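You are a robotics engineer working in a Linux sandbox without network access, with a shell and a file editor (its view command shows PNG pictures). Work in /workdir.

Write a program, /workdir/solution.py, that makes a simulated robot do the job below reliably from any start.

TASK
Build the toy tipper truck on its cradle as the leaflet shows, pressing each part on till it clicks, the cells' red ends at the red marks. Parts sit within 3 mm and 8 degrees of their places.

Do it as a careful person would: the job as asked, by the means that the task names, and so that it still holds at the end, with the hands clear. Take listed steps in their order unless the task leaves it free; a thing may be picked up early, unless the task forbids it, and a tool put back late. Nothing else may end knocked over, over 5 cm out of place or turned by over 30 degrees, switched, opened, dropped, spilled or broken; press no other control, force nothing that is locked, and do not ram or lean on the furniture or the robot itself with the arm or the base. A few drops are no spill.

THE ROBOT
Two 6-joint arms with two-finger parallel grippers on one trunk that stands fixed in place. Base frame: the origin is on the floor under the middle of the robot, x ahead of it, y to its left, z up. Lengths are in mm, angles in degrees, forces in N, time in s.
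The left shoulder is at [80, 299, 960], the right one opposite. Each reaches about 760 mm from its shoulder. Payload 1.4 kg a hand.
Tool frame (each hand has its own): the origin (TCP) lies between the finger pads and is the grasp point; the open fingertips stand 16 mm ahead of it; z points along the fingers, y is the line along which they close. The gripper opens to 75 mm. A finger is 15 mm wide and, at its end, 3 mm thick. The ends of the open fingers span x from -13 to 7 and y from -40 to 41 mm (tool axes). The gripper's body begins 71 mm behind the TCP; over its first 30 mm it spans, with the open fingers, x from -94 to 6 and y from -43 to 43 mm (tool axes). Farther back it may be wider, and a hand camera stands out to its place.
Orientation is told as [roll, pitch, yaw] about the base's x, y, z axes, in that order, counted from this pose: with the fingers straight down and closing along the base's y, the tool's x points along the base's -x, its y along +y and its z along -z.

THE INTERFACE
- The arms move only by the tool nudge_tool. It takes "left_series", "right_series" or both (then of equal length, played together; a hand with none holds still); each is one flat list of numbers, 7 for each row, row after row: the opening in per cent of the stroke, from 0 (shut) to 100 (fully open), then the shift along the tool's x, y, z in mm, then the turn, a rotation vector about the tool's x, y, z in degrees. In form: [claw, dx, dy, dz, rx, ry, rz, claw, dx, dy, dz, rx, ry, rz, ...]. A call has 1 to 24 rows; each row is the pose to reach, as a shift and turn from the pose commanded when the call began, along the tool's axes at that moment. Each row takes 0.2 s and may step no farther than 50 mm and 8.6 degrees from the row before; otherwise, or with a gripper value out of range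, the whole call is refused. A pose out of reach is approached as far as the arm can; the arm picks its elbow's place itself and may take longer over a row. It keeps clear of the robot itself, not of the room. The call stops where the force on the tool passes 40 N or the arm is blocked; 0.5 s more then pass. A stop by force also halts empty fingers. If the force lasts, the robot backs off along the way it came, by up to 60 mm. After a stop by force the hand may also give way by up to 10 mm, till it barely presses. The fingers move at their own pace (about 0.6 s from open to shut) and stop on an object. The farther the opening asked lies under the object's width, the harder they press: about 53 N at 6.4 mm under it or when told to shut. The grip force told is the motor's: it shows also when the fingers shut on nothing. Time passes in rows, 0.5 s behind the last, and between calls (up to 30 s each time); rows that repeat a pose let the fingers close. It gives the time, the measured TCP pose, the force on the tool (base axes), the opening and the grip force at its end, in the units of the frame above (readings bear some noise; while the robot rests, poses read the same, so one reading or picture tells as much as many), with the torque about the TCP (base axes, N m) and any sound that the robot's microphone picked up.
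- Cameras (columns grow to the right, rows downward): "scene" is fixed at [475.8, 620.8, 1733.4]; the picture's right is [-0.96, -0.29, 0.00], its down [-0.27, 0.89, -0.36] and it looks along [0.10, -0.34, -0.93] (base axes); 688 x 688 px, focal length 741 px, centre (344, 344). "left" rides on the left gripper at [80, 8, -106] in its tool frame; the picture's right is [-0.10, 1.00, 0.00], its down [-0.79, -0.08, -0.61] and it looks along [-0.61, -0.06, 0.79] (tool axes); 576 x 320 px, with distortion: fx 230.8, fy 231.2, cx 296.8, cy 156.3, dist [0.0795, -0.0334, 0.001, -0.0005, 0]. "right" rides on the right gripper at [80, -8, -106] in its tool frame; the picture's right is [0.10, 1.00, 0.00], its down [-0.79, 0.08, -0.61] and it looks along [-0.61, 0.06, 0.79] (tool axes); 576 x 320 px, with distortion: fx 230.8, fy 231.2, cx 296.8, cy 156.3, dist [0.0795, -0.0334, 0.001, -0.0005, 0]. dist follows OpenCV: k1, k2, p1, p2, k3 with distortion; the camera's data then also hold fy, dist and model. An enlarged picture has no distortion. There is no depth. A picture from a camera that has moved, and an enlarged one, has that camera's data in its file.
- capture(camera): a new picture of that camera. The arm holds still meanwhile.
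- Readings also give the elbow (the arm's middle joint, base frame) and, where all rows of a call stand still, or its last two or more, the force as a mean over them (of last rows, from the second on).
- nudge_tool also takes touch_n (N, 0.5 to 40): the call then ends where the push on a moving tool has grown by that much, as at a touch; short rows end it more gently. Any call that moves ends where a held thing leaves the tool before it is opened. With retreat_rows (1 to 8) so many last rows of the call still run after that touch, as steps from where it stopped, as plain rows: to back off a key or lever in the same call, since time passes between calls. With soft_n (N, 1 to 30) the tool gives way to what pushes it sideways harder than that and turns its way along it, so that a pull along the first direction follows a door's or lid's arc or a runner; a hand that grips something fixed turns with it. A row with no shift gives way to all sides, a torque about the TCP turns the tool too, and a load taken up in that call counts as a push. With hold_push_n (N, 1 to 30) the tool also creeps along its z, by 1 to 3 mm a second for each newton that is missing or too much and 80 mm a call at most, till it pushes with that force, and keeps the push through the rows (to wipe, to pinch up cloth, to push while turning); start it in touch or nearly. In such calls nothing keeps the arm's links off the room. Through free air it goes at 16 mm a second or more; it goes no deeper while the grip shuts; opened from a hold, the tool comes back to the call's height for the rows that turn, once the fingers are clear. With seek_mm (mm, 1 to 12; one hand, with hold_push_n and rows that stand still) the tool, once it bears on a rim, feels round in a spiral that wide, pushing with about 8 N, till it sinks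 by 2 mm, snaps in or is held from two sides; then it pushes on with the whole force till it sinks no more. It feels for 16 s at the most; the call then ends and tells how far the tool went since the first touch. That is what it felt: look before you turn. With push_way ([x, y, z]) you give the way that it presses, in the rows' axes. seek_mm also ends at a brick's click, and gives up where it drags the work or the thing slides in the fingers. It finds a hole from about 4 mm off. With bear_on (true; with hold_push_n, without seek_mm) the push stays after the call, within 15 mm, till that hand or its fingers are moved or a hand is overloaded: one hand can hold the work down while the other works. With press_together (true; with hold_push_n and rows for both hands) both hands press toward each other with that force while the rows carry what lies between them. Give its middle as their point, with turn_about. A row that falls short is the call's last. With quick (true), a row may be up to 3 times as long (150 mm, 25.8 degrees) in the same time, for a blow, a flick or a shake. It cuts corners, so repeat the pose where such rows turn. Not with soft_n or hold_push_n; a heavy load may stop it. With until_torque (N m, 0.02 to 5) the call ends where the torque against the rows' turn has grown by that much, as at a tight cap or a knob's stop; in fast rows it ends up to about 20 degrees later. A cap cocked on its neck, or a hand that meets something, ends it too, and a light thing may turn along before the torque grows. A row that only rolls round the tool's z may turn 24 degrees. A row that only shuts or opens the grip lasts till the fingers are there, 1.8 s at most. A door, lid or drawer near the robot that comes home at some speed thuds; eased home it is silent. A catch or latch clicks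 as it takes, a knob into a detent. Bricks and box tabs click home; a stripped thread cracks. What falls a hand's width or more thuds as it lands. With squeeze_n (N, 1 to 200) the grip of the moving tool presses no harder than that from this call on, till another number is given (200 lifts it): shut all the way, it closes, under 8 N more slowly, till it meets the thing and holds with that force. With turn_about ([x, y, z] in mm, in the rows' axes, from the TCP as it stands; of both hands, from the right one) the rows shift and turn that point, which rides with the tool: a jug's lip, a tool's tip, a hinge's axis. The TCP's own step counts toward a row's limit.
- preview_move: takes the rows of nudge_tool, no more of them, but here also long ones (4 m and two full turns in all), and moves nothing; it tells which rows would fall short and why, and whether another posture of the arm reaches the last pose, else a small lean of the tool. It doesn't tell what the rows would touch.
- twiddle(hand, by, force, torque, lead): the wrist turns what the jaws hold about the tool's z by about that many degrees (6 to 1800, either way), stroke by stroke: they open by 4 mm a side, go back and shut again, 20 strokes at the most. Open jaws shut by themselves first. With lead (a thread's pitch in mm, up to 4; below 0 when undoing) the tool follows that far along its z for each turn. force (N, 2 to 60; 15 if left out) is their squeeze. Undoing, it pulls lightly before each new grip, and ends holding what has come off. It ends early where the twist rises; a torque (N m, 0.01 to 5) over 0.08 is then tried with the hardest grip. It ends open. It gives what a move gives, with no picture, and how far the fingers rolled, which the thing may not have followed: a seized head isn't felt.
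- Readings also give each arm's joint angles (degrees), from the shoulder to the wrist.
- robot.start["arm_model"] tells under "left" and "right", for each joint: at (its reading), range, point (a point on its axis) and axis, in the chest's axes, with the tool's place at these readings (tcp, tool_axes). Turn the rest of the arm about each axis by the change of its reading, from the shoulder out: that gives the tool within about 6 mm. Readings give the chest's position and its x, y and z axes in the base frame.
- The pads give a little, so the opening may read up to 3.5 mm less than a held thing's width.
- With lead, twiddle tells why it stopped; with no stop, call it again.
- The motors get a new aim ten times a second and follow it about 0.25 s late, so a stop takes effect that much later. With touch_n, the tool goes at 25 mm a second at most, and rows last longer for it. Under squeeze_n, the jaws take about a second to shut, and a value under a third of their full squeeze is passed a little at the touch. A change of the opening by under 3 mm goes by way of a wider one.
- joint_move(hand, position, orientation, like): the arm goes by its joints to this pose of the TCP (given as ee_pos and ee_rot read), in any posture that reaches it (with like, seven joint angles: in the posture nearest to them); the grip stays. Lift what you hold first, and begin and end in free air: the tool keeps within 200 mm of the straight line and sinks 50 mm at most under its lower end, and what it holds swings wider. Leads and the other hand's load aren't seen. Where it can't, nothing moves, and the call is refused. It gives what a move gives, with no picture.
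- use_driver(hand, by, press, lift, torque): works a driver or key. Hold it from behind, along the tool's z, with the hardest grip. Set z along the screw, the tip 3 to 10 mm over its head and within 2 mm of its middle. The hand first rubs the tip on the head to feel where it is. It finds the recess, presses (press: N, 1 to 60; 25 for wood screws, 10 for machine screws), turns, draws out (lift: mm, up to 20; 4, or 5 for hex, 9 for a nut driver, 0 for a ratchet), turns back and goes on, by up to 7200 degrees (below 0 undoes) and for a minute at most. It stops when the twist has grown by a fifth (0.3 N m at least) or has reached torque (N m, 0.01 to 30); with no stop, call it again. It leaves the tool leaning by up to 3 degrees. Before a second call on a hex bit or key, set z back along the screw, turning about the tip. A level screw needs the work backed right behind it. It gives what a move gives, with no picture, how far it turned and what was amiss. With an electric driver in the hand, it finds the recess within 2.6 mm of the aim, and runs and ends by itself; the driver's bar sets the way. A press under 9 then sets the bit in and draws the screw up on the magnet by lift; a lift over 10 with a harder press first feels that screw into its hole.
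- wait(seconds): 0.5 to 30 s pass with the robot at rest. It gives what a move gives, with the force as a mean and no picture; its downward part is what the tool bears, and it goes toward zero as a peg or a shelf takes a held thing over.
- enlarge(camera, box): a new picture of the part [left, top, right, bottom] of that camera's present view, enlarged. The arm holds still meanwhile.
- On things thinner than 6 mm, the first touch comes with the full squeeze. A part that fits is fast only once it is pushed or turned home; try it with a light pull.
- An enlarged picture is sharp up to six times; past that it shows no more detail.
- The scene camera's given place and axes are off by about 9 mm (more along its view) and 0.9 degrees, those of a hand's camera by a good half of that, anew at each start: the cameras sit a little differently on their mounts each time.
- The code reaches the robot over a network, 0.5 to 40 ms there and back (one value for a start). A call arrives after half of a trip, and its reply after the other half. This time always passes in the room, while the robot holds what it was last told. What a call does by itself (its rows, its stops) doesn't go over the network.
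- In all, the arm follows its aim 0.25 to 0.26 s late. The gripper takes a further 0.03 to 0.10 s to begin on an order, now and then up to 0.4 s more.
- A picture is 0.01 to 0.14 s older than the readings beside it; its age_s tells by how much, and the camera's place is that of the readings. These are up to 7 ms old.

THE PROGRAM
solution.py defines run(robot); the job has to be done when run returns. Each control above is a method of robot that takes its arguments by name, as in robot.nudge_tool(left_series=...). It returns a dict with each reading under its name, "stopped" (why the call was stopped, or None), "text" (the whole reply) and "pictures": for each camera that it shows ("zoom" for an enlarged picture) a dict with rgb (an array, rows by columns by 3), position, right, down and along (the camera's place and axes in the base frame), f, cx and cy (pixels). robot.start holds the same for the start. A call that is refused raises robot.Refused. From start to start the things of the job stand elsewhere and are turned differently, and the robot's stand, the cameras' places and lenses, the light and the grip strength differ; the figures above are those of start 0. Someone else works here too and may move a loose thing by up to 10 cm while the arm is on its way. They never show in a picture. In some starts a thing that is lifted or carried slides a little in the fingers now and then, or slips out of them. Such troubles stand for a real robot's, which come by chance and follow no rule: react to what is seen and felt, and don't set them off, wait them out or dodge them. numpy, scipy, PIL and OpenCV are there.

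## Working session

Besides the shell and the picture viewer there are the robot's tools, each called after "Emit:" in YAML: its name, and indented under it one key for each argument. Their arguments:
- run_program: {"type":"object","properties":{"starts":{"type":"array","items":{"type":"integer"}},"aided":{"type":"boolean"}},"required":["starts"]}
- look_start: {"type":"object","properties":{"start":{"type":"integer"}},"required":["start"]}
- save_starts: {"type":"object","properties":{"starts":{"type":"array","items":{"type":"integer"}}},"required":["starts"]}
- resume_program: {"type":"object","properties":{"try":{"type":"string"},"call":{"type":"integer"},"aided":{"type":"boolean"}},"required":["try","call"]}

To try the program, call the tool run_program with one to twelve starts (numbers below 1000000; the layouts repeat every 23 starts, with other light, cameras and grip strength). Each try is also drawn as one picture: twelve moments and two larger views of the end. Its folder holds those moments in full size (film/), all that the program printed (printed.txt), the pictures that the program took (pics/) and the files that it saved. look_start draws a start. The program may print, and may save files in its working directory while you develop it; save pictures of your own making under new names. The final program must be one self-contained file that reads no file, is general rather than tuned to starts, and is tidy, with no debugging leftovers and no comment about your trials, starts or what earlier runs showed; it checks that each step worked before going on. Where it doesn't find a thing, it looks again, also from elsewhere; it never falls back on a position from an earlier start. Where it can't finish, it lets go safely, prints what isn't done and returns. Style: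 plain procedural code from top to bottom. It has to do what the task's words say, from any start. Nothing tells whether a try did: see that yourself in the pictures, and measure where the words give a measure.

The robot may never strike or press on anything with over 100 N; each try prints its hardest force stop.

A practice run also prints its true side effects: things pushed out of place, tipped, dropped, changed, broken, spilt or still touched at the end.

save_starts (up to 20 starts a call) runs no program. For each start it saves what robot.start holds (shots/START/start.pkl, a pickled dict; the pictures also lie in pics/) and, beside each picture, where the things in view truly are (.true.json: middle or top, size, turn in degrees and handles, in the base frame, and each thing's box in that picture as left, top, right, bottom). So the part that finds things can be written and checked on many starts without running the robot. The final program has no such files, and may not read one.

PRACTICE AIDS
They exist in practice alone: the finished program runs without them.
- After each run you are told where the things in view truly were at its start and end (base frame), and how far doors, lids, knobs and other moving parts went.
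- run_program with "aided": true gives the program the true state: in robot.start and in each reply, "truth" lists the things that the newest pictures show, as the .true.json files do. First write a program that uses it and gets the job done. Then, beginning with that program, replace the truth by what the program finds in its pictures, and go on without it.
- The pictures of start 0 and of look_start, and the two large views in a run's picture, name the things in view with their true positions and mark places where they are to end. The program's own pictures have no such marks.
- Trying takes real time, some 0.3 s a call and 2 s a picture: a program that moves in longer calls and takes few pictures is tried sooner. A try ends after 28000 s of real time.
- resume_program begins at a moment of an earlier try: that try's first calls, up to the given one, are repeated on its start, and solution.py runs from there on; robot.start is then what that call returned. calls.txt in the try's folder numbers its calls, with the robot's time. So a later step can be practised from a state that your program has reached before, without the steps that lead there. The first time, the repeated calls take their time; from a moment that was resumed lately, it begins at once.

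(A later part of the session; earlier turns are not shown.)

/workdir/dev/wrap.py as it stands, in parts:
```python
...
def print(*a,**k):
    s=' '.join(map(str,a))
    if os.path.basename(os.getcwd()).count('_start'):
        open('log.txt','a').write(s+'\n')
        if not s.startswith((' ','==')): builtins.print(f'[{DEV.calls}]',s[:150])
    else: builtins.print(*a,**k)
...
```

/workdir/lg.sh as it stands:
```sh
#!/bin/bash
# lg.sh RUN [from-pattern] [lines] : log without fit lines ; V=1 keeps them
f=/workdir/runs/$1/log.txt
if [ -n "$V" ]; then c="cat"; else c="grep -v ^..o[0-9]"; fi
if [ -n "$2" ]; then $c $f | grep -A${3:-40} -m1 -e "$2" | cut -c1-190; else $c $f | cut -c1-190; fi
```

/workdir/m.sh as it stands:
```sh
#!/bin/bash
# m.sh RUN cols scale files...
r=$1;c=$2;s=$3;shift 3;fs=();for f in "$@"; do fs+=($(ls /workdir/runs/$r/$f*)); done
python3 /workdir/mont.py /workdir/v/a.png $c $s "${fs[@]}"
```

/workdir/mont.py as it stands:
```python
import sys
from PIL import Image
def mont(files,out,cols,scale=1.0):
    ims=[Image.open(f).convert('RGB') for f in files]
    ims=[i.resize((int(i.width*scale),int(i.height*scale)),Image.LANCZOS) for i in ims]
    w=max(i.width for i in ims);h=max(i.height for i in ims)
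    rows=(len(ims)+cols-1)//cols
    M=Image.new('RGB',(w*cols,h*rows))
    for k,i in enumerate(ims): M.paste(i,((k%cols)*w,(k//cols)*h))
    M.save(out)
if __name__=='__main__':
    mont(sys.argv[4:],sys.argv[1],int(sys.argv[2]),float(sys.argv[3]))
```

```bash
cd /workdir; ./lg.sh 034_start25 | grep -v '^ spot \|press\[' | awk '!s[$0]++' | head -200
```

```text
== CK ready call 47 clock 103.6 real 215
 choose_grip[51] chassis at [ 11.6 -91.8  17. ] h -3 up [0. 0. 1.]: N [50. -0.  8.] az 180 tilt 26 lie None 
chassis: the chassis isn't where it was
 changes [6978, 741]
 spot_fallen[68] 1.18 [ 12. -92.  17.] up [0. 0. 1.] 27s
  SEEK[69] chassis lost False at [ 11.6 -91.8  17. ] up [0. 0. 1.] h -3 53s TRUE [((11.0, -92.0, 17.0), -3, 0)]
== CK seek70 call 70 clock 137.1 real 300
 choose_grip[70] chassis at [ 11.6 -91.8  17. ] h -3 up [0. 0. 1.]: N [50. -0.  8.] az 180 tilt 26 lie None 
 grasp[80] True width 53.4 in hand [-0.9  0.  -1.  -0.  -0.2  0. ] q [ 16.   42.7  95.8  27.1 109.9  54.4] 18s
 offer[92] 10 calls aside [0. 0. 0.] miss [ 0.6  0.8  0.8  0.1  0.3 -0. ] q [ 20.2  57.9  54.4  55.  111.6  61.9] 34s
 go_in[93] off [-0.5  0.3  0.9] 
 press_home[95] clicked False read [-0.2 -1.8  7.1] 
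 how_far_out[96] 1.1 
 review[102] lost False off [-0.3 -0.5 -0.1 -0.9 -0.6 -0. ] 
  TRUE chassis [-0.4 -1.6 40.   0. ] 0 [('chassis', '[0. 0. 0. 0.]', 0)]
== CK chassis1 call 103 clock 209.9 real 383
 choose_grip[107] cab at [-184.3  -68.4   27.9] h 2 up [0. 0. 1.]: N [ 4. -0. 30.] az 180 tilt 46 lie None 
 grasp[116] True width 51.2 in hand [-0.6  0.  -1.5  0.  -0.6 -0. ] q [  1.1  68.6  48.1  28.3 120.9  36.6] 20s
FORCED DROP cab near at [ 56.5 -31.6 110.4]
cab: the cab left the fingers
 changes [3985, 3926, 734, 34]
 spot_fallen[134] 1.04 [ 64. -65.  26.] up [0. 1. 0.] 21s
 spot_fallen[135] 0.56 [-183. -109.   23.] up [-1.   0.  -0.2] 20s
 spot_fallen[137] 0.26 [126.  73.  26.] up [ 0. -1.  0.] 16s
  SEEK[137] cab lost False at [ 63.7 -65.1  26.2] up [0. 1. 0.] h -43 104s TRUE [((62.0, -65.0, 26.0), -43, 90)]
== CK seek138 call 138 clock 258.7 real 550
 choose_grip[138] cab at [ 63.7 -65.1  26.2] h -43 up [0. 1. 0.]: W N [ 76.3 -52.   26.4] az -133 tilt -39 lie (0, 0) 
 grasp[148] True width 46.0 in hand [-0.  -0.  -0.8  0.  -0.2  0. ] q [-2.  55.6 84.9 37.8 49.2 90.1] 18s
 lift[150] drawn out 
 go_in[160] off [0.1 0.3 1. ] 
 set_down[164] (0, 0) tool N [ 12.  -90.4  53. ] az 138 tilt 51 34s
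 choose_grip[164] cab at [ 12.3 -91.4  27.9] h -132 up [0. 0. 1.]: N [ 4. -0. 30.] az 180 tilt 34 lie None 
 grasp[174] True width 51.2 in hand [-0.9  0.   0.1  0.  -0.1  0. ] q [ -0.6  52.2  73.   52.8  53.8 -87.2] 18s
 offer[186] 10 calls aside [0. 0. 0.] miss [-0.1  0.9  2.   0.3  0.3  0.1] q [ 25.   52.6  56.5  58.2 119.5  66.2] 37s
 go_in[187] off [0.1 0.5 0.8] 
  [188] heard: snap
 press_home[188] clicked True read [ 1.2 -1.6  3.4] 
  TRUE chassis [-1.1 -0.9 40.   1. ] 0 [('cab', '[65.6  0.3 18.1 -1. ]', 0)]
== CK cab1 call 192 clock 410.5 real 684
 choose_grip[196] bed at [-232.5   21.9   24.2] h 0 up [0. 0. 1.]: N [59.5 -6.  33. ] az 102 tilt 58 lie (0, 0) 
 grasp[218] True width 1.9 in hand [  3.7  -1.4  -1.7 -10.1   0.   -6.3] q [ -7.6  70.3  52.2   7.1  52.5 -27.4] 52s
 go_in[228] off [-3.   3.8  6.5] 
 set_down[232] (0, 0) tool N [  64.  -103.5   79.7] az 78 tilt 59 33s
 choose_grip[232] bed at [ 12.3 -91.4  17.6] h -12 up [0. 0. 1.]: N [ 0.  0. 14.] az 180 tilt 42 lie None 
 grasp[238] False width 74.0  11s
 choose_grip[238] bed at [  5.7 -79.   17.6] h -15 up [ 0. -0.  1.]: N [40. -0. 22.] az 180 tilt 46 lie None 
 grasp[258] True width 57.2 in hand [ 3.1  0.  -5.4  0.   1.5  0. ] q [ 20.3  36.3 112.7  -1.4 121.9  39.4] 47s
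FORCED DROP bed near at [-30.2 -31.7 108.6]
bed: the bed left the fingers
 changes [8896, 7907, 468]
 spot_fallen[276] 0.49 [-251.    1.   61.] up [-1.  0.  0.] 21s
 spot_fallen[277] 1.20 [-66. -66.  29.] up [ 0. -1.  0.] 23s
  SEEK[278] bed lost False at [-66.1 -66.   29. ] up [ 0. -1.  0.] h -26 85s TRUE [((-67.0, -69.0, 29.0), -17, 90)]
== CK seek279 call 279 clock 556.4 real 963
 choose_grip[279] bed at [-66.1 -66.   29. ] h -26 up [ 0. -1.  0.]: W N [ -9.8 -86.1  23. ] az 64 tilt 9 lie (-90, 0) 
bed: the fingers didn't close on the bed
 choose_grip[317] bed at [-75.4 -54.7  29. ] h -23 up [ 0.  -1.   0.1]: W N [-18.3 -72.6  24.1] az 67 tilt 10 lie (-90, 0) 
 choose_grip[354] bed at [-96.7 -49.6  29. ] h -20 up [-0.  -1.   0.1]: W N [-38.7 -64.   23.4] az 70 tilt 10 lie (-90, 0) 
bed: the hand can't reach there
 choose_grip[361] bed at [-97.6 -48.2  29. ] h -17 up [-0.  -1.   0.1]: W N [-38.5 -57.6  21.4] az 73 tilt 24 lie (-90, 0) 
  TRUE chassis [-1.1 -0.8 40.  -1. ] 0 []
== CK bed0 call 364 clock 753.0 real 1156
FAILED bed TimeoutError('cap')
 choose_grip[372] beacon at [-248.1 -128.     7.9] h 147 up [0. 0. 1.]: N [-3.  0.  4.] az -0 tilt 40 lie None 
 grasp[394] True width 14.6 in hand [-0.7  0.  -0.6  0.  -0.   0. ] q [-13.6  71.   48.9  18.7  87.4  -1.5] 41s
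FORCED DROP beacon near at [ 78.6  -4.4 140.6]
  [402] heard: thud
beacon: the beacon left the fingers
 changes [464, 347, 92]
 spot_fallen[411] 0.44 [-244. -126.    8.] up [-0.  0. -1.] 9s
 spot_fallen[412] 0.97 [359. -15.   8.] up [0. 0. 1.] 9s
  SEEK[413] beacon lost False at [358.6 -14.5   7.9] up [0. 0. 1.] h 81 49s TRUE [((353.0, -16.0, 8.0), -140, 180)]
== CK seek414 call 414 clock 825.3 real 1284
 choose_grip[414] beacon at [358.6 -14.5   7.9] h 81 up [0. 0. 1.]: N [-3.  0.  4.] az -0 tilt 28 lie None 
beacon: the beacon isn't where it was
 changes [462, 346, 227]
 spot_fallen[429] 0.45 [-244. -126.    8.] up [-0.  0. -1.] 10s
 spot_fallen[430] 0.96 [359. -15.   8.] up [0. 0. 1.] 15s
  SEEK[431] beacon lost False at [358.6 -14.5   7.9] up [0. 0. 1.] h 81 61s TRUE [((353.0, -16.0, 8.0), -140, 180)]
== CK seek432 call 432 clock 870.9 real 1371
 choose_grip[432] beacon at [358.6 -14.5   7.9] h 81 up [0. 0. 1.]: N [-3.  0.  4.] az -0 tilt 28 lie None 
 changes [463, 347, 53]
 spot_fallen[447] 0.45 [-244. -126.    8.] up [-1.  0.  0.] 15s
 spot_fallen[448] 0.97 [359. -15.   8.] up [0. 0. 1.] 11s
  SEEK[449] beacon lost False at [358.6 -14.5   7.9] up [0. 0. 1.] h 81 65s TRUE [((353.0, -16.0, 8.0), -140, 180)]
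== CK seek450 call 450 clock 923.2 real 1460
 choose_grip[450] beacon at [358.6 -14.5   7.9] h 81 up [0. 0. 1.]: N [-3.  0.  4.] az -0 tilt 28 lie None 
 changes [461, 348, 208]
 spot_fallen[465] 0.46 [-244. -126.    8.] up [-0.  0. -1.] 13s
 spot_fallen[466] 0.97 [359. -15.   8.] up [0. 0. 1.] 13s
  SEEK[467] beacon lost False at [358.6 -14.5   7.9] up [0. 0. 1.] h 81 61s TRUE [((353.0, -16.0, 8.0), -140, 180)]
== CK seek468 call 468 clock 976.6 real 1543
 choose_grip[468] beacon at [358.6 -14.5   7.9] h 81 up [0. 0. 1.]: N [-3.  0.  4.] az -0 tilt 28 lie None 
 changes [463, 349, 231]
 spot_fallen[483] 0.46 [-244. -125.    8.] up [-1.  0.  0.] 11s
 spot_fallen[484] 0.97 [359. -15.   8.] up [0. 0. 1.] 13s
  SEEK[485] beacon lost False at [358.6 -14.5   7.9] up [0. 0. 1.] h 81 62s TRUE [((353.0, -16.0, 8.0), -140, 180)]
== CK seek486 call 486 clock 1029.7 real 1627
 choose_grip[486] beacon at [358.6 -14.5   7.9] h 81 up [0. 0. 1.]: N [-3.  0.  4.] az -0 tilt 28 lie None 
 grasp[505] True width 14.1 in hand [0.  0.  0.2 0.  0.1 0. ] q [ 51.9  39.3 104.8   6.7  86.7  -2.7] 39s
 offer[517] 10 calls aside [0. 0. 0.] miss [ 0.2  0.6  2.6  0.6  0.2 -0.2] q [18.6 57.1 40.8 65.1 92.2  6.2] 46s
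 go_in[518] off [ 0.3 -0.8  3.7] 
 press_home[523] clicked False read [ 0.6 -0.3 19. ] 
 how_far_out[524] 5.9 
 offer[528] 3 calls aside [ 0.6 -1.   0. ] miss [ 0.3  1.   4.3  0.6  0.1 -0.1] q [18.4 56.3 42.5 64.  92.3  6.2] 13s
 go_in[529] off [ 0.2 -1.7  2.3] 
 press_home[534] clicked False read [ 0.9 -0.5 17. ] 
 how_far_out[535] 6.8 
  TRUE chassis [-1.1 -0.8 40.  -1. ] 0 [('beacon', '[ 61.1  -6.1  76.1 -97. ]', 169)]
== CK beacon0 call 540 clock 1150.1 real 1788
FAILED beacon TimeoutError('cap')
 choose_grip[548] gearbox at [ -37.9 -198.2   11.6] h 101 up [0. 0. 1.]: N [-6.   0.  12.5] az -0 tilt 20 lie (0, 0) 
 grasp[557] True width 25.2 in hand [-1.1  0.   0.1  0.  -0.1  0. ] q [ -9.4  38.3 101.9  24.6  74.3 -42. ] 20s
 go_in[566] off [ 0.5 -0.8  0.2] 
 set_down[570] (0, 0) tool N [ -25.2 -181.1   55.1] az -120 tilt 21 44s
 choose_grip[570] gearbox at [ -34.6 -195.9   11.6] h -120 up [0. 0. 1.]: N [-1.   0.  12.5] az 180 tilt 36 lie (0, 0) 
gearbox: the gearbox isn't where it was
 changes [2831, 350]
 spot_fallen[588] 0.99 [ -33. -195.   12.] up [-0.  0. -1.] 16s
  SEEK[589] gearbox lost False at [ -32.9 -194.9   11.6] up [-0.  0. -1.] h -121 55s TRUE [((-33.0, -196.0, 11.0), -121, 0)]
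== CK seek590 call 590 clock 1234.0 real 1973
 choose_grip[590] gearbox at [ -32.9 -194.9   11.6] h -121 up [-0.  0. -1.]: W N [ -30.1 -190.3   12. ] az 59 tilt 54 lie (0, -90) 
 grasp[605] True width 25.1 in hand [0.1 0.  1.1 0.  0.1 0. ] q [ -20.6   51.9   87.3   48.4   33.7 -100.3] 40s
 go_in[617] off [-0.3  0.4  2.1] 
 set_down[621] (0, -90) tool N [ -33.3 -192.8   61.9] az 48 tilt -20 38s
 choose_grip[621] gearbox at [ -34.6 -195.9   24. ] h 48 up [1. 0. 0.]: W N [ -39.8 -201.7    7.1] az 48 tilt 39 lie (0, -90) 
 changes [2862, 386]
 spot_fallen[635] 0.81 [ -29. -188.   24.] up [1. 0. 0.] 18s
  SEEK[636] gearbox lost False at [ -28.6 -187.7   24. ] up [1. 0. 0.] h -132 46s TRUE [((-29.0, -188.0, 24.0), -132, 90)]
== CK seek637 call 637 clock 1334.5 real 2133
 choose_grip[637] gearbox at [ -28.6 -187.7   24. ] h -132 up [1. 0. 0.]: W N [ -23.7 -182.3    6.7] az -132 tilt 45 lie (0, -90) 
 changes [2857, 340]
 spot_fallen[655] 0.78 [ -29. -189.   24.] up [1. 0. 0.] 17s
  SEEK[656] gearbox lost False at [ -29.3 -188.7   24. ] up [1. 0. 0.] h -132 45s TRUE [((-29.0, -188.0, 24.0), -132, 90)]
== CK seek657 call 657 clock 1389.0 real 2215
 choose_grip[657] gearbox at [ -29.3 -188.7   24. ] h -132 up [1. 0. 0.]: W N [ -24.4 -183.3    6.7] az -132 tilt 45 lie (0, -90) 
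 changes [2851, 334]
 spot_fallen[675] 0.78 [ -29. -189.   24.] up [1. 0. 0.] 16s
  SEEK[676] gearbox lost False at [ -29.4 -188.9   24. ] up [1. 0. 0.] h -132 45s TRUE [((-28.0, -188.0, 24.0), -131, 90)]
== CK seek677 call 677 clock 1443.4 real 2295
 choose_grip[677] gearbox at [ -29.4 -188.9   24. ] h -132 up [1. 0. 0.]: W N [ -24.6 -183.4    6.7] az -132 tilt 45 lie (0, -90) 
 changes [2841, 363]
 spot_fallen[694] 0.80 [ -30. -189.   24.] up [1. 0. 0.] 16s
  SEEK[695] gearbox lost False at [ -30.3 -189.2   24. ] up [1. 0. 0.] h -132 47s TRUE [((-30.0, -188.0, 24.0), -132, 90)]
== CK seek696 call 696 clock 1494.2 real 2379
 choose_grip[696] gearbox at [ -30.3 -189.2   24. ] h -132 up [1. 0. 0.]: W N [ -25.4 -183.8    6.7] az -132 tilt 45 lie (0, -90) 
 changes [2848, 347]
 spot_fallen[710] 0.78 [ -30. -189.   24.] up [1. 0. 0.] 16s
  SEEK[711] gearbox lost False at [ -30.3 -189.2   24. ] up [1. 0. 0.] h -132 41s TRUE [((-30.0, -188.0, 24.0), -132, 90)]
== CK seek712 call 712 clock 1540.9 real 2447
 choose_grip[712] gearbox at [ -30.3 -189.2   24. ] h -132 up [1. 0. 0.]: W N [ -25.4 -183.8    6.7] az -132 tilt 45 lie (0, -90) 
== CK gearbox0 call 716 clock 1572.2 real 2459
FAILED gearbox TimeoutError('cap')
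Not fitted: axle, gearbox, cell, cell, cover, wheel, wheel, wheel, wheel, bed, beacon
```

```bash
cd /workdir; ./lg.sh 034_start51 | grep -v '^ spot \|press\[' | awk '!s[$0]++' | head -200
```

```text
== CK ready call 44 clock 99.2 real 202
 choose_grip[48] chassis at [ 13.  -89.9  17. ] h 6 up [0. 0. 1.]: N [50. -0.  8.] az 180 tilt 26 lie None 
 grasp[58] True width 53.2 in hand [ 0.1  0.  -0.7 -0.   0.2  0. ] q [ 18.   45.3  90.3  33.7 113.9  64.1] 21s
 offer[69] 9 calls aside [0. 0. 0.] miss [ 0.2  0.5 -0.3 -0.  -0.1 -0.2] q [ 21.   57.4  54.8  54.7 113.6  62.1] 29s
 go_in[70] off [0.1 0.8 0.9] 
 press_home[72] clicked False read [-0.5  2.7  9.6] 
 how_far_out[73] 0.6 
 review[79] lost False off [ 0.1 -0.3  0.1 -1.2 -0.4  0.2] 
  TRUE chassis [-1.1 -0.8 40.   0. ] 0 [('chassis', '[0. 0. 0. 0.]', 0)]
== CK chassis1 call 80 clock 153.5 real 288
 choose_grip[84] axle at [  52.1 -193.8    7. ] h 102 up [0. 0. 1.]: N [-6.   0.   8.5] az -0 tilt 28 lie None 
 grasp[94] True width 28.6 in hand [-0.5  0.  -0.3  0.  -0.3  0. ] q [  0.   25.5 128.2   1.5  75.1 -31.4] 17s
 offer[105] 9 calls aside [0. 0. 0.] miss [ 0.8  0.2 -1.7 -0.  -0.1 -0.1] q [ 20.7  61.1  45.1  64.5 108.   62.1] 38s
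 go_in[106] off [-0.5  0.1  1.7] 
 press_home[111] clicked False read [ 1.3  1.4 21.2] 
 how_far_out[112] 0.5 
 review[118] lost False off [ 1.5 -0.2  2.3 -0.  -3.2 -0.3] 
 go_in[123] off [-0.8  0.5 -0.8] 
  [124] heard: snap
 poke[127] clicked True 13s
  TRUE chassis [-1.1 -0.8 40.   0. ] 0 [('axle', '[ 60.3   0.7   3.  180. ]', 0)]
== CK axle1 call 128 clock 228.5 real 399
 choose_grip[132] gearbox at [ -75.4 -200.8   11.6] h 91 up [0. 0. 1.]: N [-6.   0.  12.5] az -0 tilt 20 lie (0, 0) 
 grasp[140] True width 24.9 in hand [-2.   0.  -0.5  0.  -0.2  0. ] q [-12.   44.7  90.2  32.9  73.7 -56.8] 18s
 go_in[148] off [0.3 0.1 0.4] 
 set_down[152] (0, 0) tool N [  41.1 -204.4   54. ] az 36 tilt 20 22s
 choose_grip[152] gearbox at [  57.3 -193.5   11.6] h 36 up [0. 0. 1.]: N [-1.   0.  12.5] az 180 tilt 44 lie None 
 grasp[164] True width 25.3 in hand [ 0.4  0.  -1.8  0.   0.2 -0. ] q [ 15.8  37.6 109.2  35.9 134.   93. ] 22s
 offer[175] 9 calls aside [0. 0. 0.] miss [ 0.2  0.9  0.6  0.1 -0.2 -0.2] q [ 15.2  63.6  46.8  43.6 127.2  49.7] 48s
 go_in[176] off [-0.6 -0.3  1.2] 
  [178] heard: snap
 press_home[178] clicked True read [-0.2 -0.2  6.1] 
  TRUE chassis [-1.1 -0.8 40.   0. ] 0 [('gearbox', '[-61.7  -0.2   3.4   1. ]', 0)]
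== CK gearbox1 call 182 clock 322.8 real 548
 choose_grip[186] wheel at [188.6 -41.4  27.5] h 0 up [0. 0. 1.]: N [-0. -4. -5.] az 90 tilt 32 lie None 
 grasp[195] True width 42.5 in hand [-1.   0.   0.4  0.   0.2  0. ] q [ 29.5  32.  113.8   2.8  81.5 -15.6] 19s
 offer[207] 10 calls aside [0. 0. 0.] miss [ 0.3  1.  -1.   0.1 -0.1 -0.2] q [  0.2  54.   66.8  34.6  67.8 -42.3] 35s
FORCED DROP wheel seat at [-63.1 -54.5  51.4]
wheel: the wheel left the fingers
 changes [2383, 1869, 539, 31]
 spot_fallen[217] 1.05 [-62. -53.  22.] up [0. 0. 1.] 17s
 spot_fallen[218] 0.61 [182. -77.  26.] up [-0.   0.3  1. ] 16s
 spot_fallen[220] 0.45 [189.  20.  27.] up [0. 0. 1.] 13s
  SEEK[220] wheel lost False at [-62.4 -53.5  22. ] up [0. 0. 1.] h 0 87s TRUE [((-62.0, -54.0, 22.0), 0, 88)]
== CK seek221 call 221 clock 384.1 real 720
 choose_grip[221] wheel at [-62.4 -53.5  22. ] h 0 up [0. 0. 1.]: N [-0. -4. -5.] az 90 tilt 32 lie None 
 grasp[230] True width 42.4 in hand [-0.9  0.  -1.7  0.   0.3  0. ] q [  0.6  57.   68.2  30.5  68.6 -41.7] 18s
 offer[242] 10 calls aside [0. 0. 0.] miss [ 0.6  0.9  0.2  0.1 -0.1 -0.2] q [ 12.   37.6  98.   16.1  72.6 -31. ] 41s
 go_in[243] off [ 0.5 -0.4 -0.2] 
  [244] heard: snap
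 press_home[244] clicked True read [-0.1 -1.6 -1.3] 
  TRUE chassis [-0.4 -1.6 40.   0. ] 0 [('wheel', '[ 59.6 -36.7  10.    0. ]', 90)]
== CK wheel1 call 248 clock 476.6 real 798
 choose_grip[252] wheel at [268.9 -41.4  27.5] h 0 up [0. 0. 1.]: N [-0. -4. -5.] az 90 tilt 32 lie None 
 grasp[262] True width 42.5 in hand [-0.8  0.  -0.6  0.   0.2  0. ] q [ 41.2  29.8 117.4   0.4  87.4  -4.9] 22s
 offer[275] 11 calls aside [0. 0. 0.] miss [ 0.7  1.6 -0.6  0.1 -0.  -0. ] q [  0.2  54.2  66.9  34.4  67.6 -42.7] 50s
FORCED DROP wheel seat at [-63.6 -55.2  51. ]
 changes [2414, 1915, 1551, 57]
 spot_fallen[285] 1.07 [-64. -54.  22.] up [0. 0. 1.] 16s
 spot_fallen[286] 0.65 [290. -42.  28.] up [-0.   0.4  0.9] 16s
 spot_fallen[288] 0.50 [259.   9.  52.] up [ 0.  -0.1  1. ] 16s
  SEEK[288] wheel lost False at [-64.  -53.7  22. ] up [0. 0. 1.] h -1 90s TRUE [((-64.0, -55.0, 22.0), -1, 88)]
== CK seek289 call 289 clock 543.9 real 998
 choose_grip[289] wheel at [-64.  -53.7  22. ] h -1 up [0. 0. 1.]: N [-0. -4. -5.] az 90 tilt 32 lie None 
 grasp[298] True width 42.6 in hand [-1.5  0.   1.7  0.   0.3  0. ] q [  0.1  56.9  67.9  31.3  67.9 -43.2] 17s
 offer[307] 7 calls aside [0. 0. 0.] miss [ 0.2  0.4 -0.6  0.  -0.   0. ] q [  0.1  53.9  67.   34.6  67.4 -42.7] 31s
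 go_in[308] off [-0.7  0.1  0.3] 
  [310] heard: snap
 press_home[310] clicked True read [ 1.3 -7.4  1.9] 
  TRUE chassis [-1.1 -0.8 40.  -1. ] 0 [('wheel', '[ 60.3 -37.1  10.    0. ]', 90), ('wheel', '[-60.7 -37.1  10.    1. ]', 90)]
== CK wheel2 call 314 clock 635.7 real 1063
 choose_grip[318] wheel at [188.6  19.1  27.5] h 1 up [0. 0. 1.]: N [-0. -4. -5.] az 90 tilt 28 lie (0, 0) 
 grasp[323] False width 60.2  11s
 choose_grip[323] wheel at [185.7  18.8  27.5] h -180 up [-0. -0.  1.]: N [ 0. -3. -5.] az -90 tilt 32 lie None 
 grasp[332] True width 42.5 in hand [ 0.   0.  -1.7  0.   0.2  0. ] q [ 31.3  42.8  95.3   8.4  81.6 -13.5] 15s
 offer[347] 13 calls aside [0. 0. 0.] miss [-0.5  1.   1.1  0.2  0.2  0.1] q [ 18.4  58.4  59.6  32.3  75.  -26.3] 54s
FORCED DROP wheel seat at [60.  48.9 48.7]
 changes [1979, 1546, 1514]
 spot_fallen[357] 0.57 [185.  34.  28.] up [0.  0.4 0.9] 14s
 spot_fallen[358] 0.76 [55. 37. 49.] up [ 0.2 -0.   1. ] 14s
  SEEK[359] wheel lost False at [55.2 37.2 49.2] up [-0.2  0.   1. ] h 1 64s TRUE [((60.0, 50.0, 22.0), -1, 88)]
== CK seek360 call 360 clock 710.2 real 1236
 choose_grip[360] wheel at [55.2 37.2 49.2] h 1 up [-0.2  0.   1. ]: N [ 0.  3. -5.] az 90 tilt 24 lie (0, 0) 
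wheel: the fingers didn't close on the wheel
 choose_grip[374] wheel at [55.2 37.2 49.2] h 1 up [-0.2  0.   1. ]: N [ 0.  3. -5.] az 90 tilt 24 lie (0, 0) 
wheel: the wheel isn't where it was
 changes [1985, 1839, 1526, 65]
 spot_fallen[386] 0.57 [185.  34.  28.] up [0.  0.4 0.9] 17s
 spot_fallen[388] 0.92 [43. 52. 22.] up [0. 0. 1.] 19s
  SEEK[389] wheel lost False at [42.6 51.8 22. ] up [0. 0. 1.] h -1 89s TRUE [((42.0, 50.0, 22.0), -1, 90)]
== CK seek390 call 390 clock 783.4 real 1378
 choose_grip[390] wheel at [42.6 51.8 22. ] h -1 up [0. 0. 1.]: N [ 0.  3. -5.] az 90 tilt 28 lie (0, 0) 
 grasp[396] False width 59.6  13s
 choose_grip[396] wheel at [39.1 50.5 22. ] h -180 up [-0. -0.  1.]: N [ 0. -3. -5.] az -90 tilt 28 lie None 
 grasp[400] False width 59.6  
 choose_grip[400] wheel at [38.9 49.9 22. ] h 0 up [ 0. -0.  1.]: N [ 0.  3. -5.] az 90 tilt 28 lie (0, 0) 
 grasp[410] True width 42.6 in hand [-1.1  0.  -0.6  0.   0.1  0. ] q [ 17.3  66.6  48.7  37.7  76.7 -27.4] 23s
 lift[412] drawn out 
 go_in[422] off [ 0.3 -0.1  2.5] 
 set_down[426] (0, 0) tool N [  55.6 -196.2   61.7] az -138 tilt 29 45s
 choose_grip[426] wheel at [  57.3 -193.5   22. ] h 132 up [0. 0. 1.]: N [ 0. -3. -5.] az -90 tilt 32 lie None 
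 grasp[433] False width 59.7  16s
 choose_grip[433] wheel at [  56.8 -192.7   22. ] h -48 up [-0. -0.  1.]: N [ 0. -3. -5.] az -90 tilt 32 lie None 
 grasp[445] True width 42.6 in hand [-0.8  0.  -0.5  0.   0.4  0. ] q [ 12.5  35.7 106.4  41.6 121.1  97.7] 29s
 offer[465] 18 calls aside [0. 0. 0.] miss [ 1.4  0.1 -0.2 -0.1 -0.2 -0.2] q [ 18.3  58.2  59.3  32.6  75.5 -26.3] 71s
 go_in[466] off [0.3 0.3 0.1] 
  [468] heard: snap
 press_home[468] clicked True read [-2.3  7.8  0.1] 
  TRUE chassis [-1.1 -0.8 40.   0. ] 0 [('wheel', '[ 60.3 -37.4  10.   -1. ]', 90), ('wheel', '[-62.  -36.7  10.    0. ]', 90), ('wheel', '[61.  36.8 10.  -1. ]', 90)]
== CK wheel3 call 472 clock 979.4 real 1621
 choose_grip[476] wheel at [268.9  19.1  27.5] h 1 up [0. 0. 1.]: N [-0. -4. -5.] az 90 tilt 28 lie (0, 0) 
 grasp[481] False width 60.5  13s
 choose_grip[481] wheel at [268.5  18.5  27.5] h -180 up [ 0. -0.  1.]: N [ 0.  -5.5 -5. ] az -90 tilt 40 lie None 
 grasp[494] True width 42.6 in hand [-1.2  0.   0.7  0.   0.1 -0. ] q [ 41.9  37.2 109.7  -9.   87.5  -4.7] 26s
 offer[515] 19 calls aside [0. 0. 0.] miss [ 0.3 -0.3 -1.1 -0.2 -0.2 -0. ] q [  8.1  68.4  42.8  31.1  71.9 -35.8] 71s
FORCED DROP wheel seat at [-63.2  50.9  50.1]
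 changes [2077, 1789, 1255, 34]
 spot_fallen[525] 0.70 [290.   9.  29.] up [-0.   0.4  0.9] 16s
 spot_fallen[526] 0.93 [-77.  51.  22.] up [0. 0. 1.] 19s
  SEEK[528] wheel lost False at [-77.2  50.8  22. ] up [0. 0. 1.] h 90 89s TRUE [((-64.0, 52.0, 22.0), 0, 90)]
== CK seek529 call 529 clock 1076.0 real 1852
 choose_grip[529] wheel at [-77.2  50.8  22. ] h 90 up [0. 0. 1.]: N [-1.5  0.   3.9] az -0 tilt 42 lie (0, 0) 
 changes [2253, 2076, 726, 61]
 spot_fallen[553] 0.87 [22. 54. 22.] up [0. 0. 1.] 17s
 spot_fallen[554] 0.74 [290.  17.  29.] up [-0.   0.4  0.9] 19s
 spot_fallen[556] 0.31 [-66. -52.  87.] up [0.  0.1 1. ] 17s
  SEEK[556] wheel lost False at [22.3 53.9 22. ] up [0. 0. 1.] h -180 114s TRUE [((21.0, 52.0, 22.0), -180, 90)]
== CK seek557 call 557 clock 1162.3 real 2049
== CK stuck557 call 557 clock 1162.3 real 2051
wheel: the hand can't get at the wheel
== CK stuck560 call 560 clock 1225.0 real 2059
  TRUE chassis [-1.1 -0.9 40.   1. ] 0 [('wheel', '[ 59.7 -37.   10.   -1. ]', 90), ('wheel', '[-61.9 -36.3  10.   -0. ]', 90), ('wheel', '[60.3 37.2 10.  -0. ]', 90)]
== CK wheel3 call 561 clock 1225.0 real 2061
FAILED wheel TimeoutError('stuck')
Not fitted: cell, cell, cover, wheel, cab, bed, beacon
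```

```bash
cd /workdir; V=1 ./lg.sh 034_start25 | grep -v '^ spot \|press\[' | sed -n '1,40p'; V=1 ./lg.sh 034_start25 'choose_grip\[548\]' 60
```

```text
  o001 find_cradle share 0.52 n 912 d [ 0.1 -0.3 -1.4  0.   0.  -0. ] 1.9s
  o002 calibrate_eye share 0.55 n 1751 d [ 9.9  1.  -1.9  0.3 -0.1 -0.8] 2.7s
  o003 locate_hand share 0.49 n 395 d [-15.5  -0.8  -2.4   1.9  -1.3  -1.2] 1.0s
  o004 locate_hand share 0.48 n 441 d [-2.1 -0.1  0.4 -0.1  0.2  0.2] 0.6s
  o005 locate_hand share 0.48 n 191 d [ 1.6  0.1  0.4 -0.2  0.3  0. ] 0.5s
  o006 locate_hand share 0.47 n 433 d [ 0.5 -0.1 -0.1 -0.1 -0.   0.1] 0.6s
== CK ready call 47 clock 103.6 real 215
 choose_grip[51] chassis at [ 11.6 -91.8  17. ] h -3 up [0. 0. 1.]: N [50. -0.  8.] az 180 tilt 26 lie None 
  o007 locate share 0.39 n 1093 d [ 0.8 -0.1 -0.1 -0.8 -0.3 -0.1] 0.8s
  o008 locate share 0.33 n 1165 d [ 0.2  0.6 -0.8 -0.1 -0.3 -0. ] 1.1s
chassis: the chassis isn't where it was
 changes [6978, 741]
 spot_fallen[68] 1.18 [ 12. -92.  17.] up [0. 0. 1.] 27s
  SEEK[69] chassis lost False at [ 11.6 -91.8  17. ] up [0. 0. 1.] h -3 53s TRUE [((11.0, -92.0, 17.0), -3, 0)]
== CK seek70 call 70 clock 137.1 real 300
 choose_grip[70] chassis at [ 11.6 -91.8  17. ] h -3 up [0. 0. 1.]: N [50. -0.  8.] az 180 tilt 26 lie None 
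  o009 locate share 0.38 n 1096 d [ 0.8  0.1 -0.2 -0.8 -0.4 -0. ] 1.0s
  o010 locate share 0.33 n 1164 d [-0.1  0.4 -0.8 -0.2 -0.1  0.1] 1.0s
 grasp[80] True width 53.4 in hand [-0.9  0.  -1.  -0.  -0.2  0. ] q [ 16.   42.7  95.8  27.1 109.9  54.4] 18s
  o011 locate share 0.32 n 1157 d [-0.2  0.1  0.2 -0.2 -0.2 -0. ] 0.7s
  o012 locate share 0.32 n 1157 d [-0.2  0.1  0.2 -0.3 -0.2 -0. ] 0.8s
  o013 locate_hand share 0.37 n 197 d [-0.6 -0.4  0.2  0.   0.1  0.1] 0.8s
  o014 locate share 0.32 n 1158 d [-0.  -0.   0.1 -0.1 -0.   0.1] 1.2s
  o015 locate share 0.32 n 1158 d [ 0.  -0.   0.2 -0.1  0.   0. ] 1.6s
  o016 locate_hand share 0.32 n 170 d [ 0.   0.   0.3  0.   0.1 -0. ] 0.3s
  o017 locate share 0.32 n 1138 d [ 0.  -0.   0.1 -0.  -0.1 -0. ] 0.9s
  o018 locate share 0.33 n 1175 d [-0.2 -0.1 -0.1  0.1 -0.  -0.1] 1.6s
  o019 locate_hand share 0.40 n 178 d [ 0.7  0.4 -0.4 -0.   0.  -0.1] 0.3s
 offer[92] 10 calls aside [0. 0. 0.] miss [ 0.6  0.8  0.8  0.1  0.3 -0. ] q [ 20.2  57.9  54.4  55.  111.6  61.9] 34s
 go_in[93] off [-0.5  0.3  0.9] 
 press_home[95] clicked False read [-0.2 -1.8  7.1] 
  o020 locate share 0.33 n 902 d [ 0.  -0.  -0.1 -0.2 -0.7  0.1] 0.7s
  o021 locate share 0.33 n 906 d [-0.  -0.  -0.1 -0.3 -0.6  0.1] 0.7s
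  o022 how_far_out share 0.47 n 149 d [-0.5  0.  -2.  -0.9 -0.9 -0.4] 0.4s
 how_far_out[96] 1.1 
  o023 locate_hand share 0.70 n 88 d [ 0.3  0.4 -0.3  0.  -0.1 -0. ] 0.4s
  o024 locate share 0.37 n 1178 d [-0.3 -0.5 -0.1 -0.9 -0.6 -0. ] 1.5s
 review[102] lost False off [-0.3 -0.5 -0.1 -0.9 -0.6 -0. ] 
  TRUE chassis [-0.4 -1.6 40.   0. ] 0 [('chassis', '[0. 0. 0. 0.]', 0)]
== CK chassis1 call 103 clock 209.9 real 383
 choose_grip[548] gearbox at [ -37.9 -198.2   11.6] h 101 up [0. 0. 1.]: N [-6.   0.  12.5] az -0 tilt 20 lie (0, 0) 
  o129 locate share 0.45 n 289 d [ 2.8  1.5 -0.2 -0.2 -0.5  1.2] 0.7s
  o130 locate share 0.41 n 289 d [ 0.6  0.9 -0.3  0.   0.2  0.2] 0.8s
 grasp[557] True width 25.2 in hand [-1.1  0.   0.1  0.  -0.1  0. ] q [ -9.4  38.3 101.9  24.6  74.3 -42. ] 20s
  o131 locate share 0.48 n 317 d [ 0.1  0.1  0.2 -0.   0.2 -0.2] 0.6s
  o132 locate share 0.49 n 323 d [ 0.1  0.3  0.1 -0.3  0.9  0.6] 0.9s
  o133 locate share 0.39 n 321 d [ 0.   0.1 -0.   0.4 -0.3 -0.2] 0.6s
  o134 locate share 0.39 n 322 d [ 0.1  0.1  0.   0.6 -0.4 -0.4] 0.7s
 go_in[566] off [ 0.5 -0.8  0.2] 
 press[567] F [ 0.  0. -2.] off [ 0.6 -0.7 -0.2 -0.2  0.1 -0.1] read [-0.5  1.3  4.3] 
 set_down[570] (0, 0) tool N [ -25.2 -181.1   55.1] az -120 tilt 21 44s
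 choose_grip[570] gearbox at [ -34.6 -195.9   11.6] h -120 up [0. 0. 1.]: N [-1.   0.  12.5] az 180 tilt 36 lie (0, 0) 
  o135 locate share 0.38 n 386 d [ 4.2 -0.9  1.8  0.2  0.1  1.5] 0.9s
  o136 locate share 0.32 n 351 d [-1.1 -1.6  1.6 -1.1  0.1 -0.6] 1.3s
gearbox: the gearbox isn't where it was
 changes [2831, 350]
 spot_fallen[588] 0.99 [ -33. -195.   12.] up [-0.  0. -1.] 16s
  SEEK[589] gearbox lost False at [ -32.9 -194.9   11.6] up [-0.  0. -1.] h -121 55s TRUE [((-33.0, -196.0, 11.0), -121, 0)]
== CK seek590 call 590 clock 1234.0 real 1973
 choose_grip[590] gearbox at [ -32.9 -194.9   11.6] h -121 up [-0.  0. -1.]: W N [ -30.1 -190.3   12. ] az 59 tilt 54 lie (0, -90) 
  o137 locate share 0.21 n 367 d [ 8.6  5.1  0.1  0.1 -0.7  2.5] 0.9s
  o138 locate_hand share 0.33 n 804 d [ 2.7 -0.5 -1.3  0.1 -0.5  0.5] 0.9s
  o139 locate share 0.34 n 280 d [ 1.4  3.1  2.7 -0.1 -0.3  1.4] 1.2s
  o140 locate share 0.32 n 296 d [-0.2  0.3  2.5 -0.5 -0.3 -0.7] 1.2s
  o141 locate_hand share 0.34 n 609 d [ 1.   0.9  0.2 -0.1 -0.1  0. ] 0.9s
 grasp[605] True width 25.1 in hand [0.1 0.  1.1 0.  0.1 0. ] q [ -20.6   51.9   87.3   48.4   33.7 -100.3] 40s
  o142 locate share 0.25 n 354 d [0.2 0.3 2.4 0.2 0.1 0.1] 0.9s
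  o143 locate share 0.34 n 422 d [  0.1  -0.3  -3.4 -19.   10.3  -0.2] 1.1s
  o144 locate share 0.26 n 409 d [-0.1 -0.   0.1 -0.4  0.4  0.1] 0.6s
  o145 locate share 0.36 n 367 d [ 1.2  1.2 -0.3  4.3 -3.5 -0.2] 1.1s
 go_in[617] off [-0.3  0.4  2.1] 
 press[618] F [ 0.  0. -2.] off [ 0.3  0.3  1.6 -0.2  0.3 -0.2] read [ 0.4 -0.1  2.9] 
 set_down[621] (0, -90) tool N [ -33.3 -192.8   61.9] az 48 tilt -20 38s
 choose_grip[621] gearbox at [ -34.6 -195.9   24. ] h 48 up [1. 0. 0.]: W N [ -39.8 -201.7    7.1] az 48 tilt 39 lie (0, -90) 
  o146 locate share 0.19 n 389 d [ 2.1  1.6  2.1 -0.6 -0.3  0.2] 1.1s
gearbox: the gearbox isn't where it was
 changes [2862, 386]
 spot_fallen[635] 0.81 [ -29. -188.   24.] up [1. 0. 0.] 18s
  SEEK[636] gearbox lost False at [ -28.6 -187.7   24. ] up [1. 0. 0.] h -132 46s TRUE [((-29.0, -188.0, 24.0), -132, 90)]
== CK seek637 call 637 clock 1334.5 real 2133
 choose_grip[637] gearbox at [ -28.6 -187.7   24. ] h -132 up [1. 0. 0.]: W N [ -23.7 -182.3    6.7] az -132 tilt 45 lie (0, -90) 
  o147 locate share 0.34 n 417 d [-1.1  0.8  4.5  0.3  0.3 -2. ] 1.2s
  o148 locate share 0.31 n 345 d [-2.8 -0.8  2.7 -1.4 -1.4  1.2] 1.0s
  o149 locate_hand share 0.00 n 0 d [0. 0. 0. 0. 0. 0.] 0.1s
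gearbox: the gearbox isn't where it was
 changes [2857, 340]
 spot_fallen[655] 0.78 [ -29. -189.   24.] up [1. 0. 0.] 17s
  SEEK[656] gearbox lost False at [ -29.3 -188.7   24. ] up [1. 0. 0.] h -132 45s TRUE [((-29.0, -188.0, 24.0), -132, 90)]
== CK seek657 call 657 clock 1389.0 real 2215
 choose_grip[657] gearbox at [ -29.3 -188.7   24. ] h -132 up [1. 0. 0.]: W N [ -24.4 -183.3    6.7] az -132 tilt 45 lie (0, -90) 
  o150 locate share 0.36 n 419 d [-1.7  1.5  3.9 -1.  -1.1  0.9] 1.3s
  o151 locate share 0.32 n 334 d [ 0.9  1.3  3.9 -0.4  0.5  1.1] 1.2s
  o152 locate_hand share 0.00 n 0 d [0. 0. 0. 0. 0. 0.] 0.1s
gearbox: the gearbox isn't where it was
 changes [2851, 334]
 spot_fallen[675] 0.78 [ -29. -189.   24.] up [1. 0. 0.] 16s
  SEEK[676] gearbox lost False at [ -29.4 -188.9   24. ] up [1. 0. 0.] h -132 45s TRUE [((-28.0, -188.0, 24.0), -131, 90)]
== CK seek677 call 677 clock 1443.4 real 2295
 choose_grip[677] gearbox at [ -29.4 -188.9   24. ] h -132 up [1. 0. 0.]: W N [ -24.6 -183.4    6.7] az -132 tilt 45 lie (0, -90) 
  o153 locate share 0.34 n 431 d [-1.8  1.2  4.  -0.7 -0.9  0.9] 0.9s
  o154 locate share 0.29 n 328 d [-1.  -0.9  2.6 -0.3 -1.1 -1.1] 1.0s
```

```bash
cd /workdir; ./m.sh 034_start25 2 1 o008 o136 o148 o003 o002 o023; ls runs/034_start25/pics | head -20
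```

```text
000_left.json
000_left.png
000_right.json
000_right.png
000_scene.json
000_scene.png
003_scene.json
003_scene.png
004_zoom.json
004_zoom.png
005_zoom.json
005_zoom.png
006_zoom.json
006_zoom.png
007_zoom.json
007_zoom.png
009_zoom.json
009_zoom.png
010_zoom.json
010_zoom.png
```

View /workdir/v/a.png

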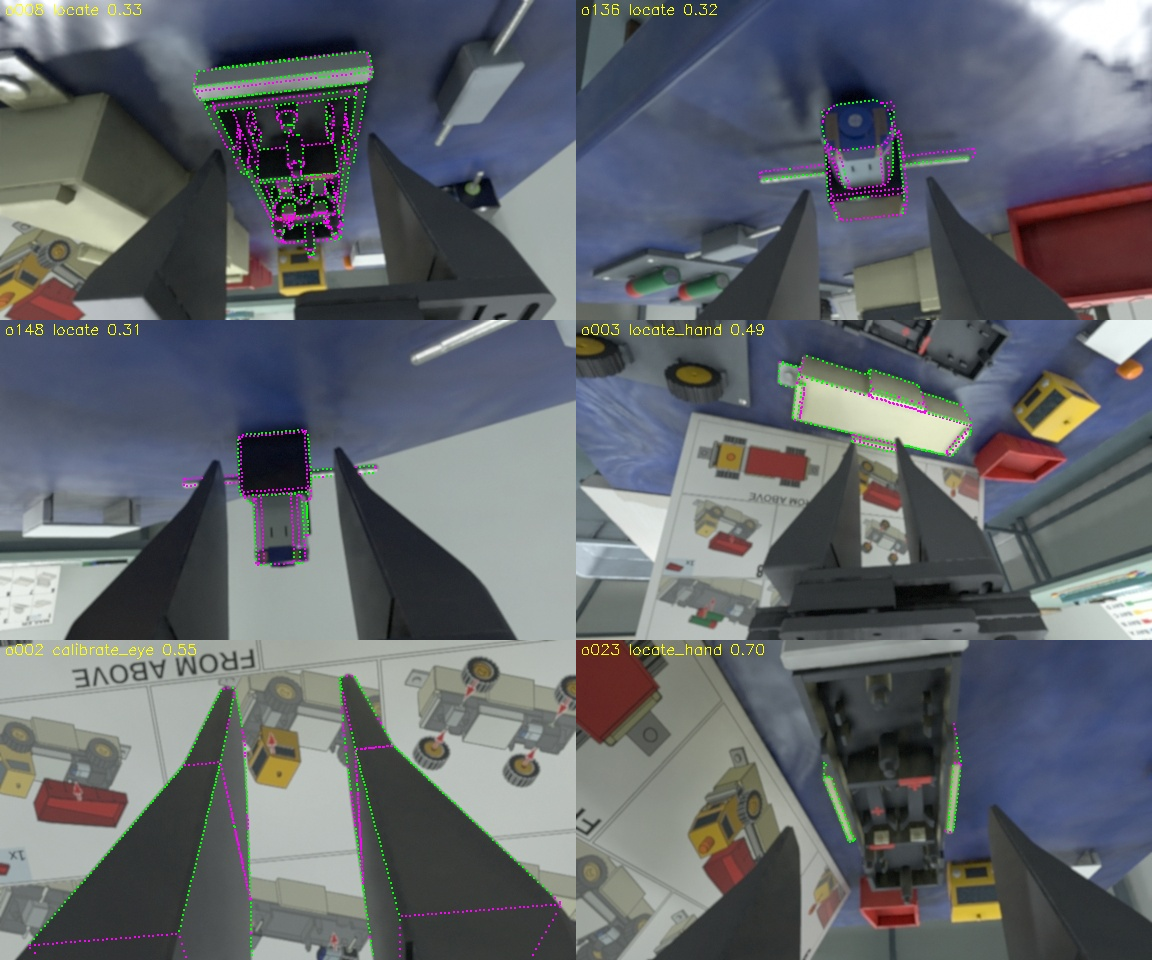

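```bash
cd /workdir; cat > /tmp/st.py <<'E'
import re,glob,collections
S=collections.defaultdict(list)
for f in sorted(glob.glob('/workdir/runs/03*/log.txt')):
    run=f.split('/')[-2];cur=None;L=open(f).read().split('\n')
    for i,l in enumerate(L):
        m=re.match(r' choose_grip\[\d+\] (\w+)',l)
        if m: cur=m.group(1)
        elif l.startswith((' grasp','  SEEK','== CK')): cur=None
        m=re.match(r'  (o\d+) locate share ([\d.-]+) n (\d+)',l)
        if m and cur:
            lost="isn't where" in L[i+1] or "isn't where" in L[i+2] and 'locate_hand' in L[i+1]
            S[cur].append((float(m.group(2)),int(m.group(3)),run,m.group(1),lost))
for k,v in S.items():
    v.sort();print(k,len(v),'median',v[len(v)//2][0]);print('   ',[(a,b,c[1:3]+'/'+c[9:],d,'LOST'*e) for a,b,c,d,e in v[:12]])
E
python3 /tmp/st.py; ls runs | tr '\n' ' '; grep -h "left the fingers\|left the tool" runs/03[0-3]*/log.txt runs/034_start1/log.txt | head -20
```

```text
chassis 56 median 0.42
    [(0.12, 1192, '33/9', 'o007', 'LOST'), (0.32, 732, '33/9', 'o035', 'LOST'), (0.33, 729, '33/9', 'o024', 'LOST'), (0.33, 731, '33/9', 'o034', ''), (0.33, 1164, '34/25', 'o010', ''), (0.33, 1165, '34/25', 'o008', 'LOST'), (0.34, 747, '33/9', 'o018', ''), (0.34, 823, '33/9', 'o045', ''), (0.36, 1049, '34/51', 'o008', ''), (0.37, 1040, '31/9', 'o008', ''), (0.37, 1089, '33/1', 'o020', ''), (0.38, 819, '33/9', 'o010', '')]
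axle 42 median 0.54
    [(0.21, 268, '34/49', 'o034', ''), (0.29, 227, '34/49', 'o038', ''), (0.29, 288, '34/49', 'o041', 'LOST'), (0.34, 231, '34/49', 'o037', ''), (0.36, 248, '34/49', 'o040', ''), (0.36, 272, '34/49', 'o036', ''), (0.42, 267, '31/9', 'o021', ''), (0.42, 270, '33/9', 'o063', ''), (0.46, 239, '31/9', 'o041', ''), (0.47, 267, '31/9', 'o050', ''), (0.48, 199, '31/9', 'o044', ''), (0.48, 260, '31/9', 'o023', '')]
gearbox 78 median 0.4
    [(0.09, 286, '33/26', 'o048', 'LOST'), (0.17, 355, '34/49', 'o061', 'LOST'), (0.19, 389, '34/25', 'o146', 'LOST'), (0.21, 367, '34/25', 'o137', ''), (0.29, 328, '34/25', 'o154', 'LOST'), (0.31, 345, '34/25', 'o148', 'LOST'), (0.32, 296, '34/25', 'o140', ''), (0.32, 334, '34/25', 'o151', 'LOST'), (0.32, 351, '34/25', 'o136', 'LOST'), (0.32, 390, '31/5', 'o052', 'LOST'), (0.32, 435, '34/25', 'o156', 'LOST'), (0.33, 353, '34/49', 'o063', '')]
cell 74 median 0.7
    [(0.17, 106, '31/1', 'o133', 'LOST'), (0.58, 119, '34/49', 'o104', ''), (0.59, 111, '33/9', 'o153', ''), (0.6, 101, '31/1', 'o111', ''), (0.61, 117, '31/5', 'o090', ''), (0.61, 125, '34/49', 'o126', ''), (0.61, 130, '33/1', 'o093', ''), (0.62, 99, '31/1', 'o132', ''), (0.62, 103, '31/1', 'o104', ''), (0.62, 103, '33/1', 'o099', ''), (0.62, 104, '33/26', 'o162', ''), (0.62, 106, '31/1', 'o119', '')]
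cover 20 median 0.59
    [(0.56, 231, '33/9', 'o167', ''), (0.56, 241, '33/1', 'o117', ''), (0.56, 248, '33/26', 'o199', ''), (0.56, 267, '34/49', 'o152', ''), (0.58, 276, '33/9', 'o168', ''), (0.58, 278, '31/1', 'o153', ''), (0.58, 279, '33/1', 'o118', ''), (0.59, 231, '31/9', 'o127', ''), (0.59, 244, '34/1', 'o105', ''), (0.59, 246, '31/3', 'o105', ''), (0.59, 276, '31/9', 'o128', ''), (0.59, 282, '31/5', 'o110', '')]
wheel 183 median 0.55
    [(0.0, 0, '33/28', 'o291', 'LOST'), (0.0, 0, '33/28', 'o303', 'LOST'), (0.0, 0, '33/28', 'o342', 'LOST'), (0.0, 0, '33/28', 'o351', 'LOST'), (0.0, 0, '33/28', 'o360', 'LOST'), (0.0, 0, '33/28', 'o369', 'LOST'), (0.0, 0, '33/28', 'o378', 'LOST'), (0.0, 0, '33/28', 'o387', 'LOST'), (0.0, 0, '33/28', 'o405', 'LOST'), (0.0, 0, '33/28', 'o428', 'LOST'), (0.0, 0, '33/28', 'o456', 'LOST'), (0.0, 0, '34/51', 'o197', '')]
cab 17 median 0.76
    [(0.56, 254, '34/25', 'o030', ''), (0.6, 344, '34/25', 'o035', ''), (0.61, 257, '34/25', 'o029', ''), (0.62, 339, '34/25', 'o025', ''), (0.66, 350, '34/1', 'o224', ''), (0.67, 367, '34/25', 'o036', ''), (0.68, 381, '34/25', 'o026', ''), (0.71, 345, '31/5', 'o305', ''), (0.76, 367, '33/9', 'o263', ''), (0.76, 402, '33/9', 'o262', ''), (0.77, 361, '31/5', 'o306', ''), (0.77, 387, '31/3', 'o198', '')]
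bed 45 median 0.55
    [(0.17, 560, '34/1', 'o252', ''), (0.22, 450, '34/1', 'o249', 'LOST'), (0.22, 469, '34/1', 'o250', ''), (0.43, 526, '34/25', 'o052', ''), (0.46, 444, '34/25', 'o049', ''), (0.46, 539, '34/25', 'o051', ''), (0.47, 518, '34/25', 'o053', ''), (0.47, 590, '31/5', 'o325', ''), (0.48, 481, '34/25', 'o050', ''), (0.5, 399, '34/25', 'o061', ''), (0.5, 462, '34/25', 'o060', ''), (0.5, 614, '31/5', 'o324', '')]
beacon 36 median 0.73
    [(0.29, 72, '34/25', 'o083', 'LOST'), (0.32, 73, '34/25', 'o085', 'LOST'), (0.32, 73, '34/25', 'o089', 'LOST'), (0.33, 73, '34/25', 'o087', 'LOST'), (0.35, 73, '34/25', 'o091', ''), (0.35, 76, '34/25', 'o092', ''), (0.42, 77, '34/25', 'o094', ''), (0.42, 79, '34/25', 'o093', ''), (0.64, 77, '33/9', 'o305', ''), (0.64, 78, '34/1', 'o275', ''), (0.68, 78, '33/9', 'o306', ''), (0.69, 78, '31/5', 'o345', '')]
002_start0 003_start0 004_start0 005_start0 005_start1 005_start10 005_start11 005_start2 005_start6 006_start0 006_start1 006_start10 006_start2 007_start0 008_start0 009_start0 011_start0 012_start0 013_start0 014_start0 015_start0 016_start1 017_start1 018_start1 019_start1 020_start0 020_start2 021_start2 022_start0 023_start0 024_start0 025_start0 026_start0 027_start0 028_start0 029_start0 029_start1 029_start10 029_start11 029_start2 029_start3 029_start4 029_start5 029_start6 029_start7 029_start8 029_start9 030_start1 030_start28 030_start8 030_start9 031_start1 031_start3 031_start5 031_start9 032_start5 033_start1 033_start26 033_start28 033_start9 034_start1 034_start25 034_start49 034_start51   [477] stopped in row 1 (left hand): the held thing left the tool; the commanded pose is now the measured one
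wheel: the wheel left the fingers
  [55] stopped in row 1 (left hand): the held thing left the tool; the commanded pose is now the measured one
chassis: the chassis left the fingers
  [362] stopped in row 2 (left hand): the held thing left the tool; the commanded pose is now the measured one
wheel: the wheel left the fingers
axle: the axle left the fingers
gearbox: the gearbox left the fingers
cell: the cell left the fingers
cell: the cell left the fingers
cover: the cover left the fingers
cab: the cab left the fingers
beacon: the beacon left the fingers
  [52] stopped in row 10 (left hand): the held thing left the tool; the commanded pose is now the measured one
chassis: the chassis left the fingers
chassis: the chassis left the fingers
axle: the axle left the fingers
wheel: the wheel left the fingers
wheel: the wheel left the fingers
wheel: the wheel left the fingers
```

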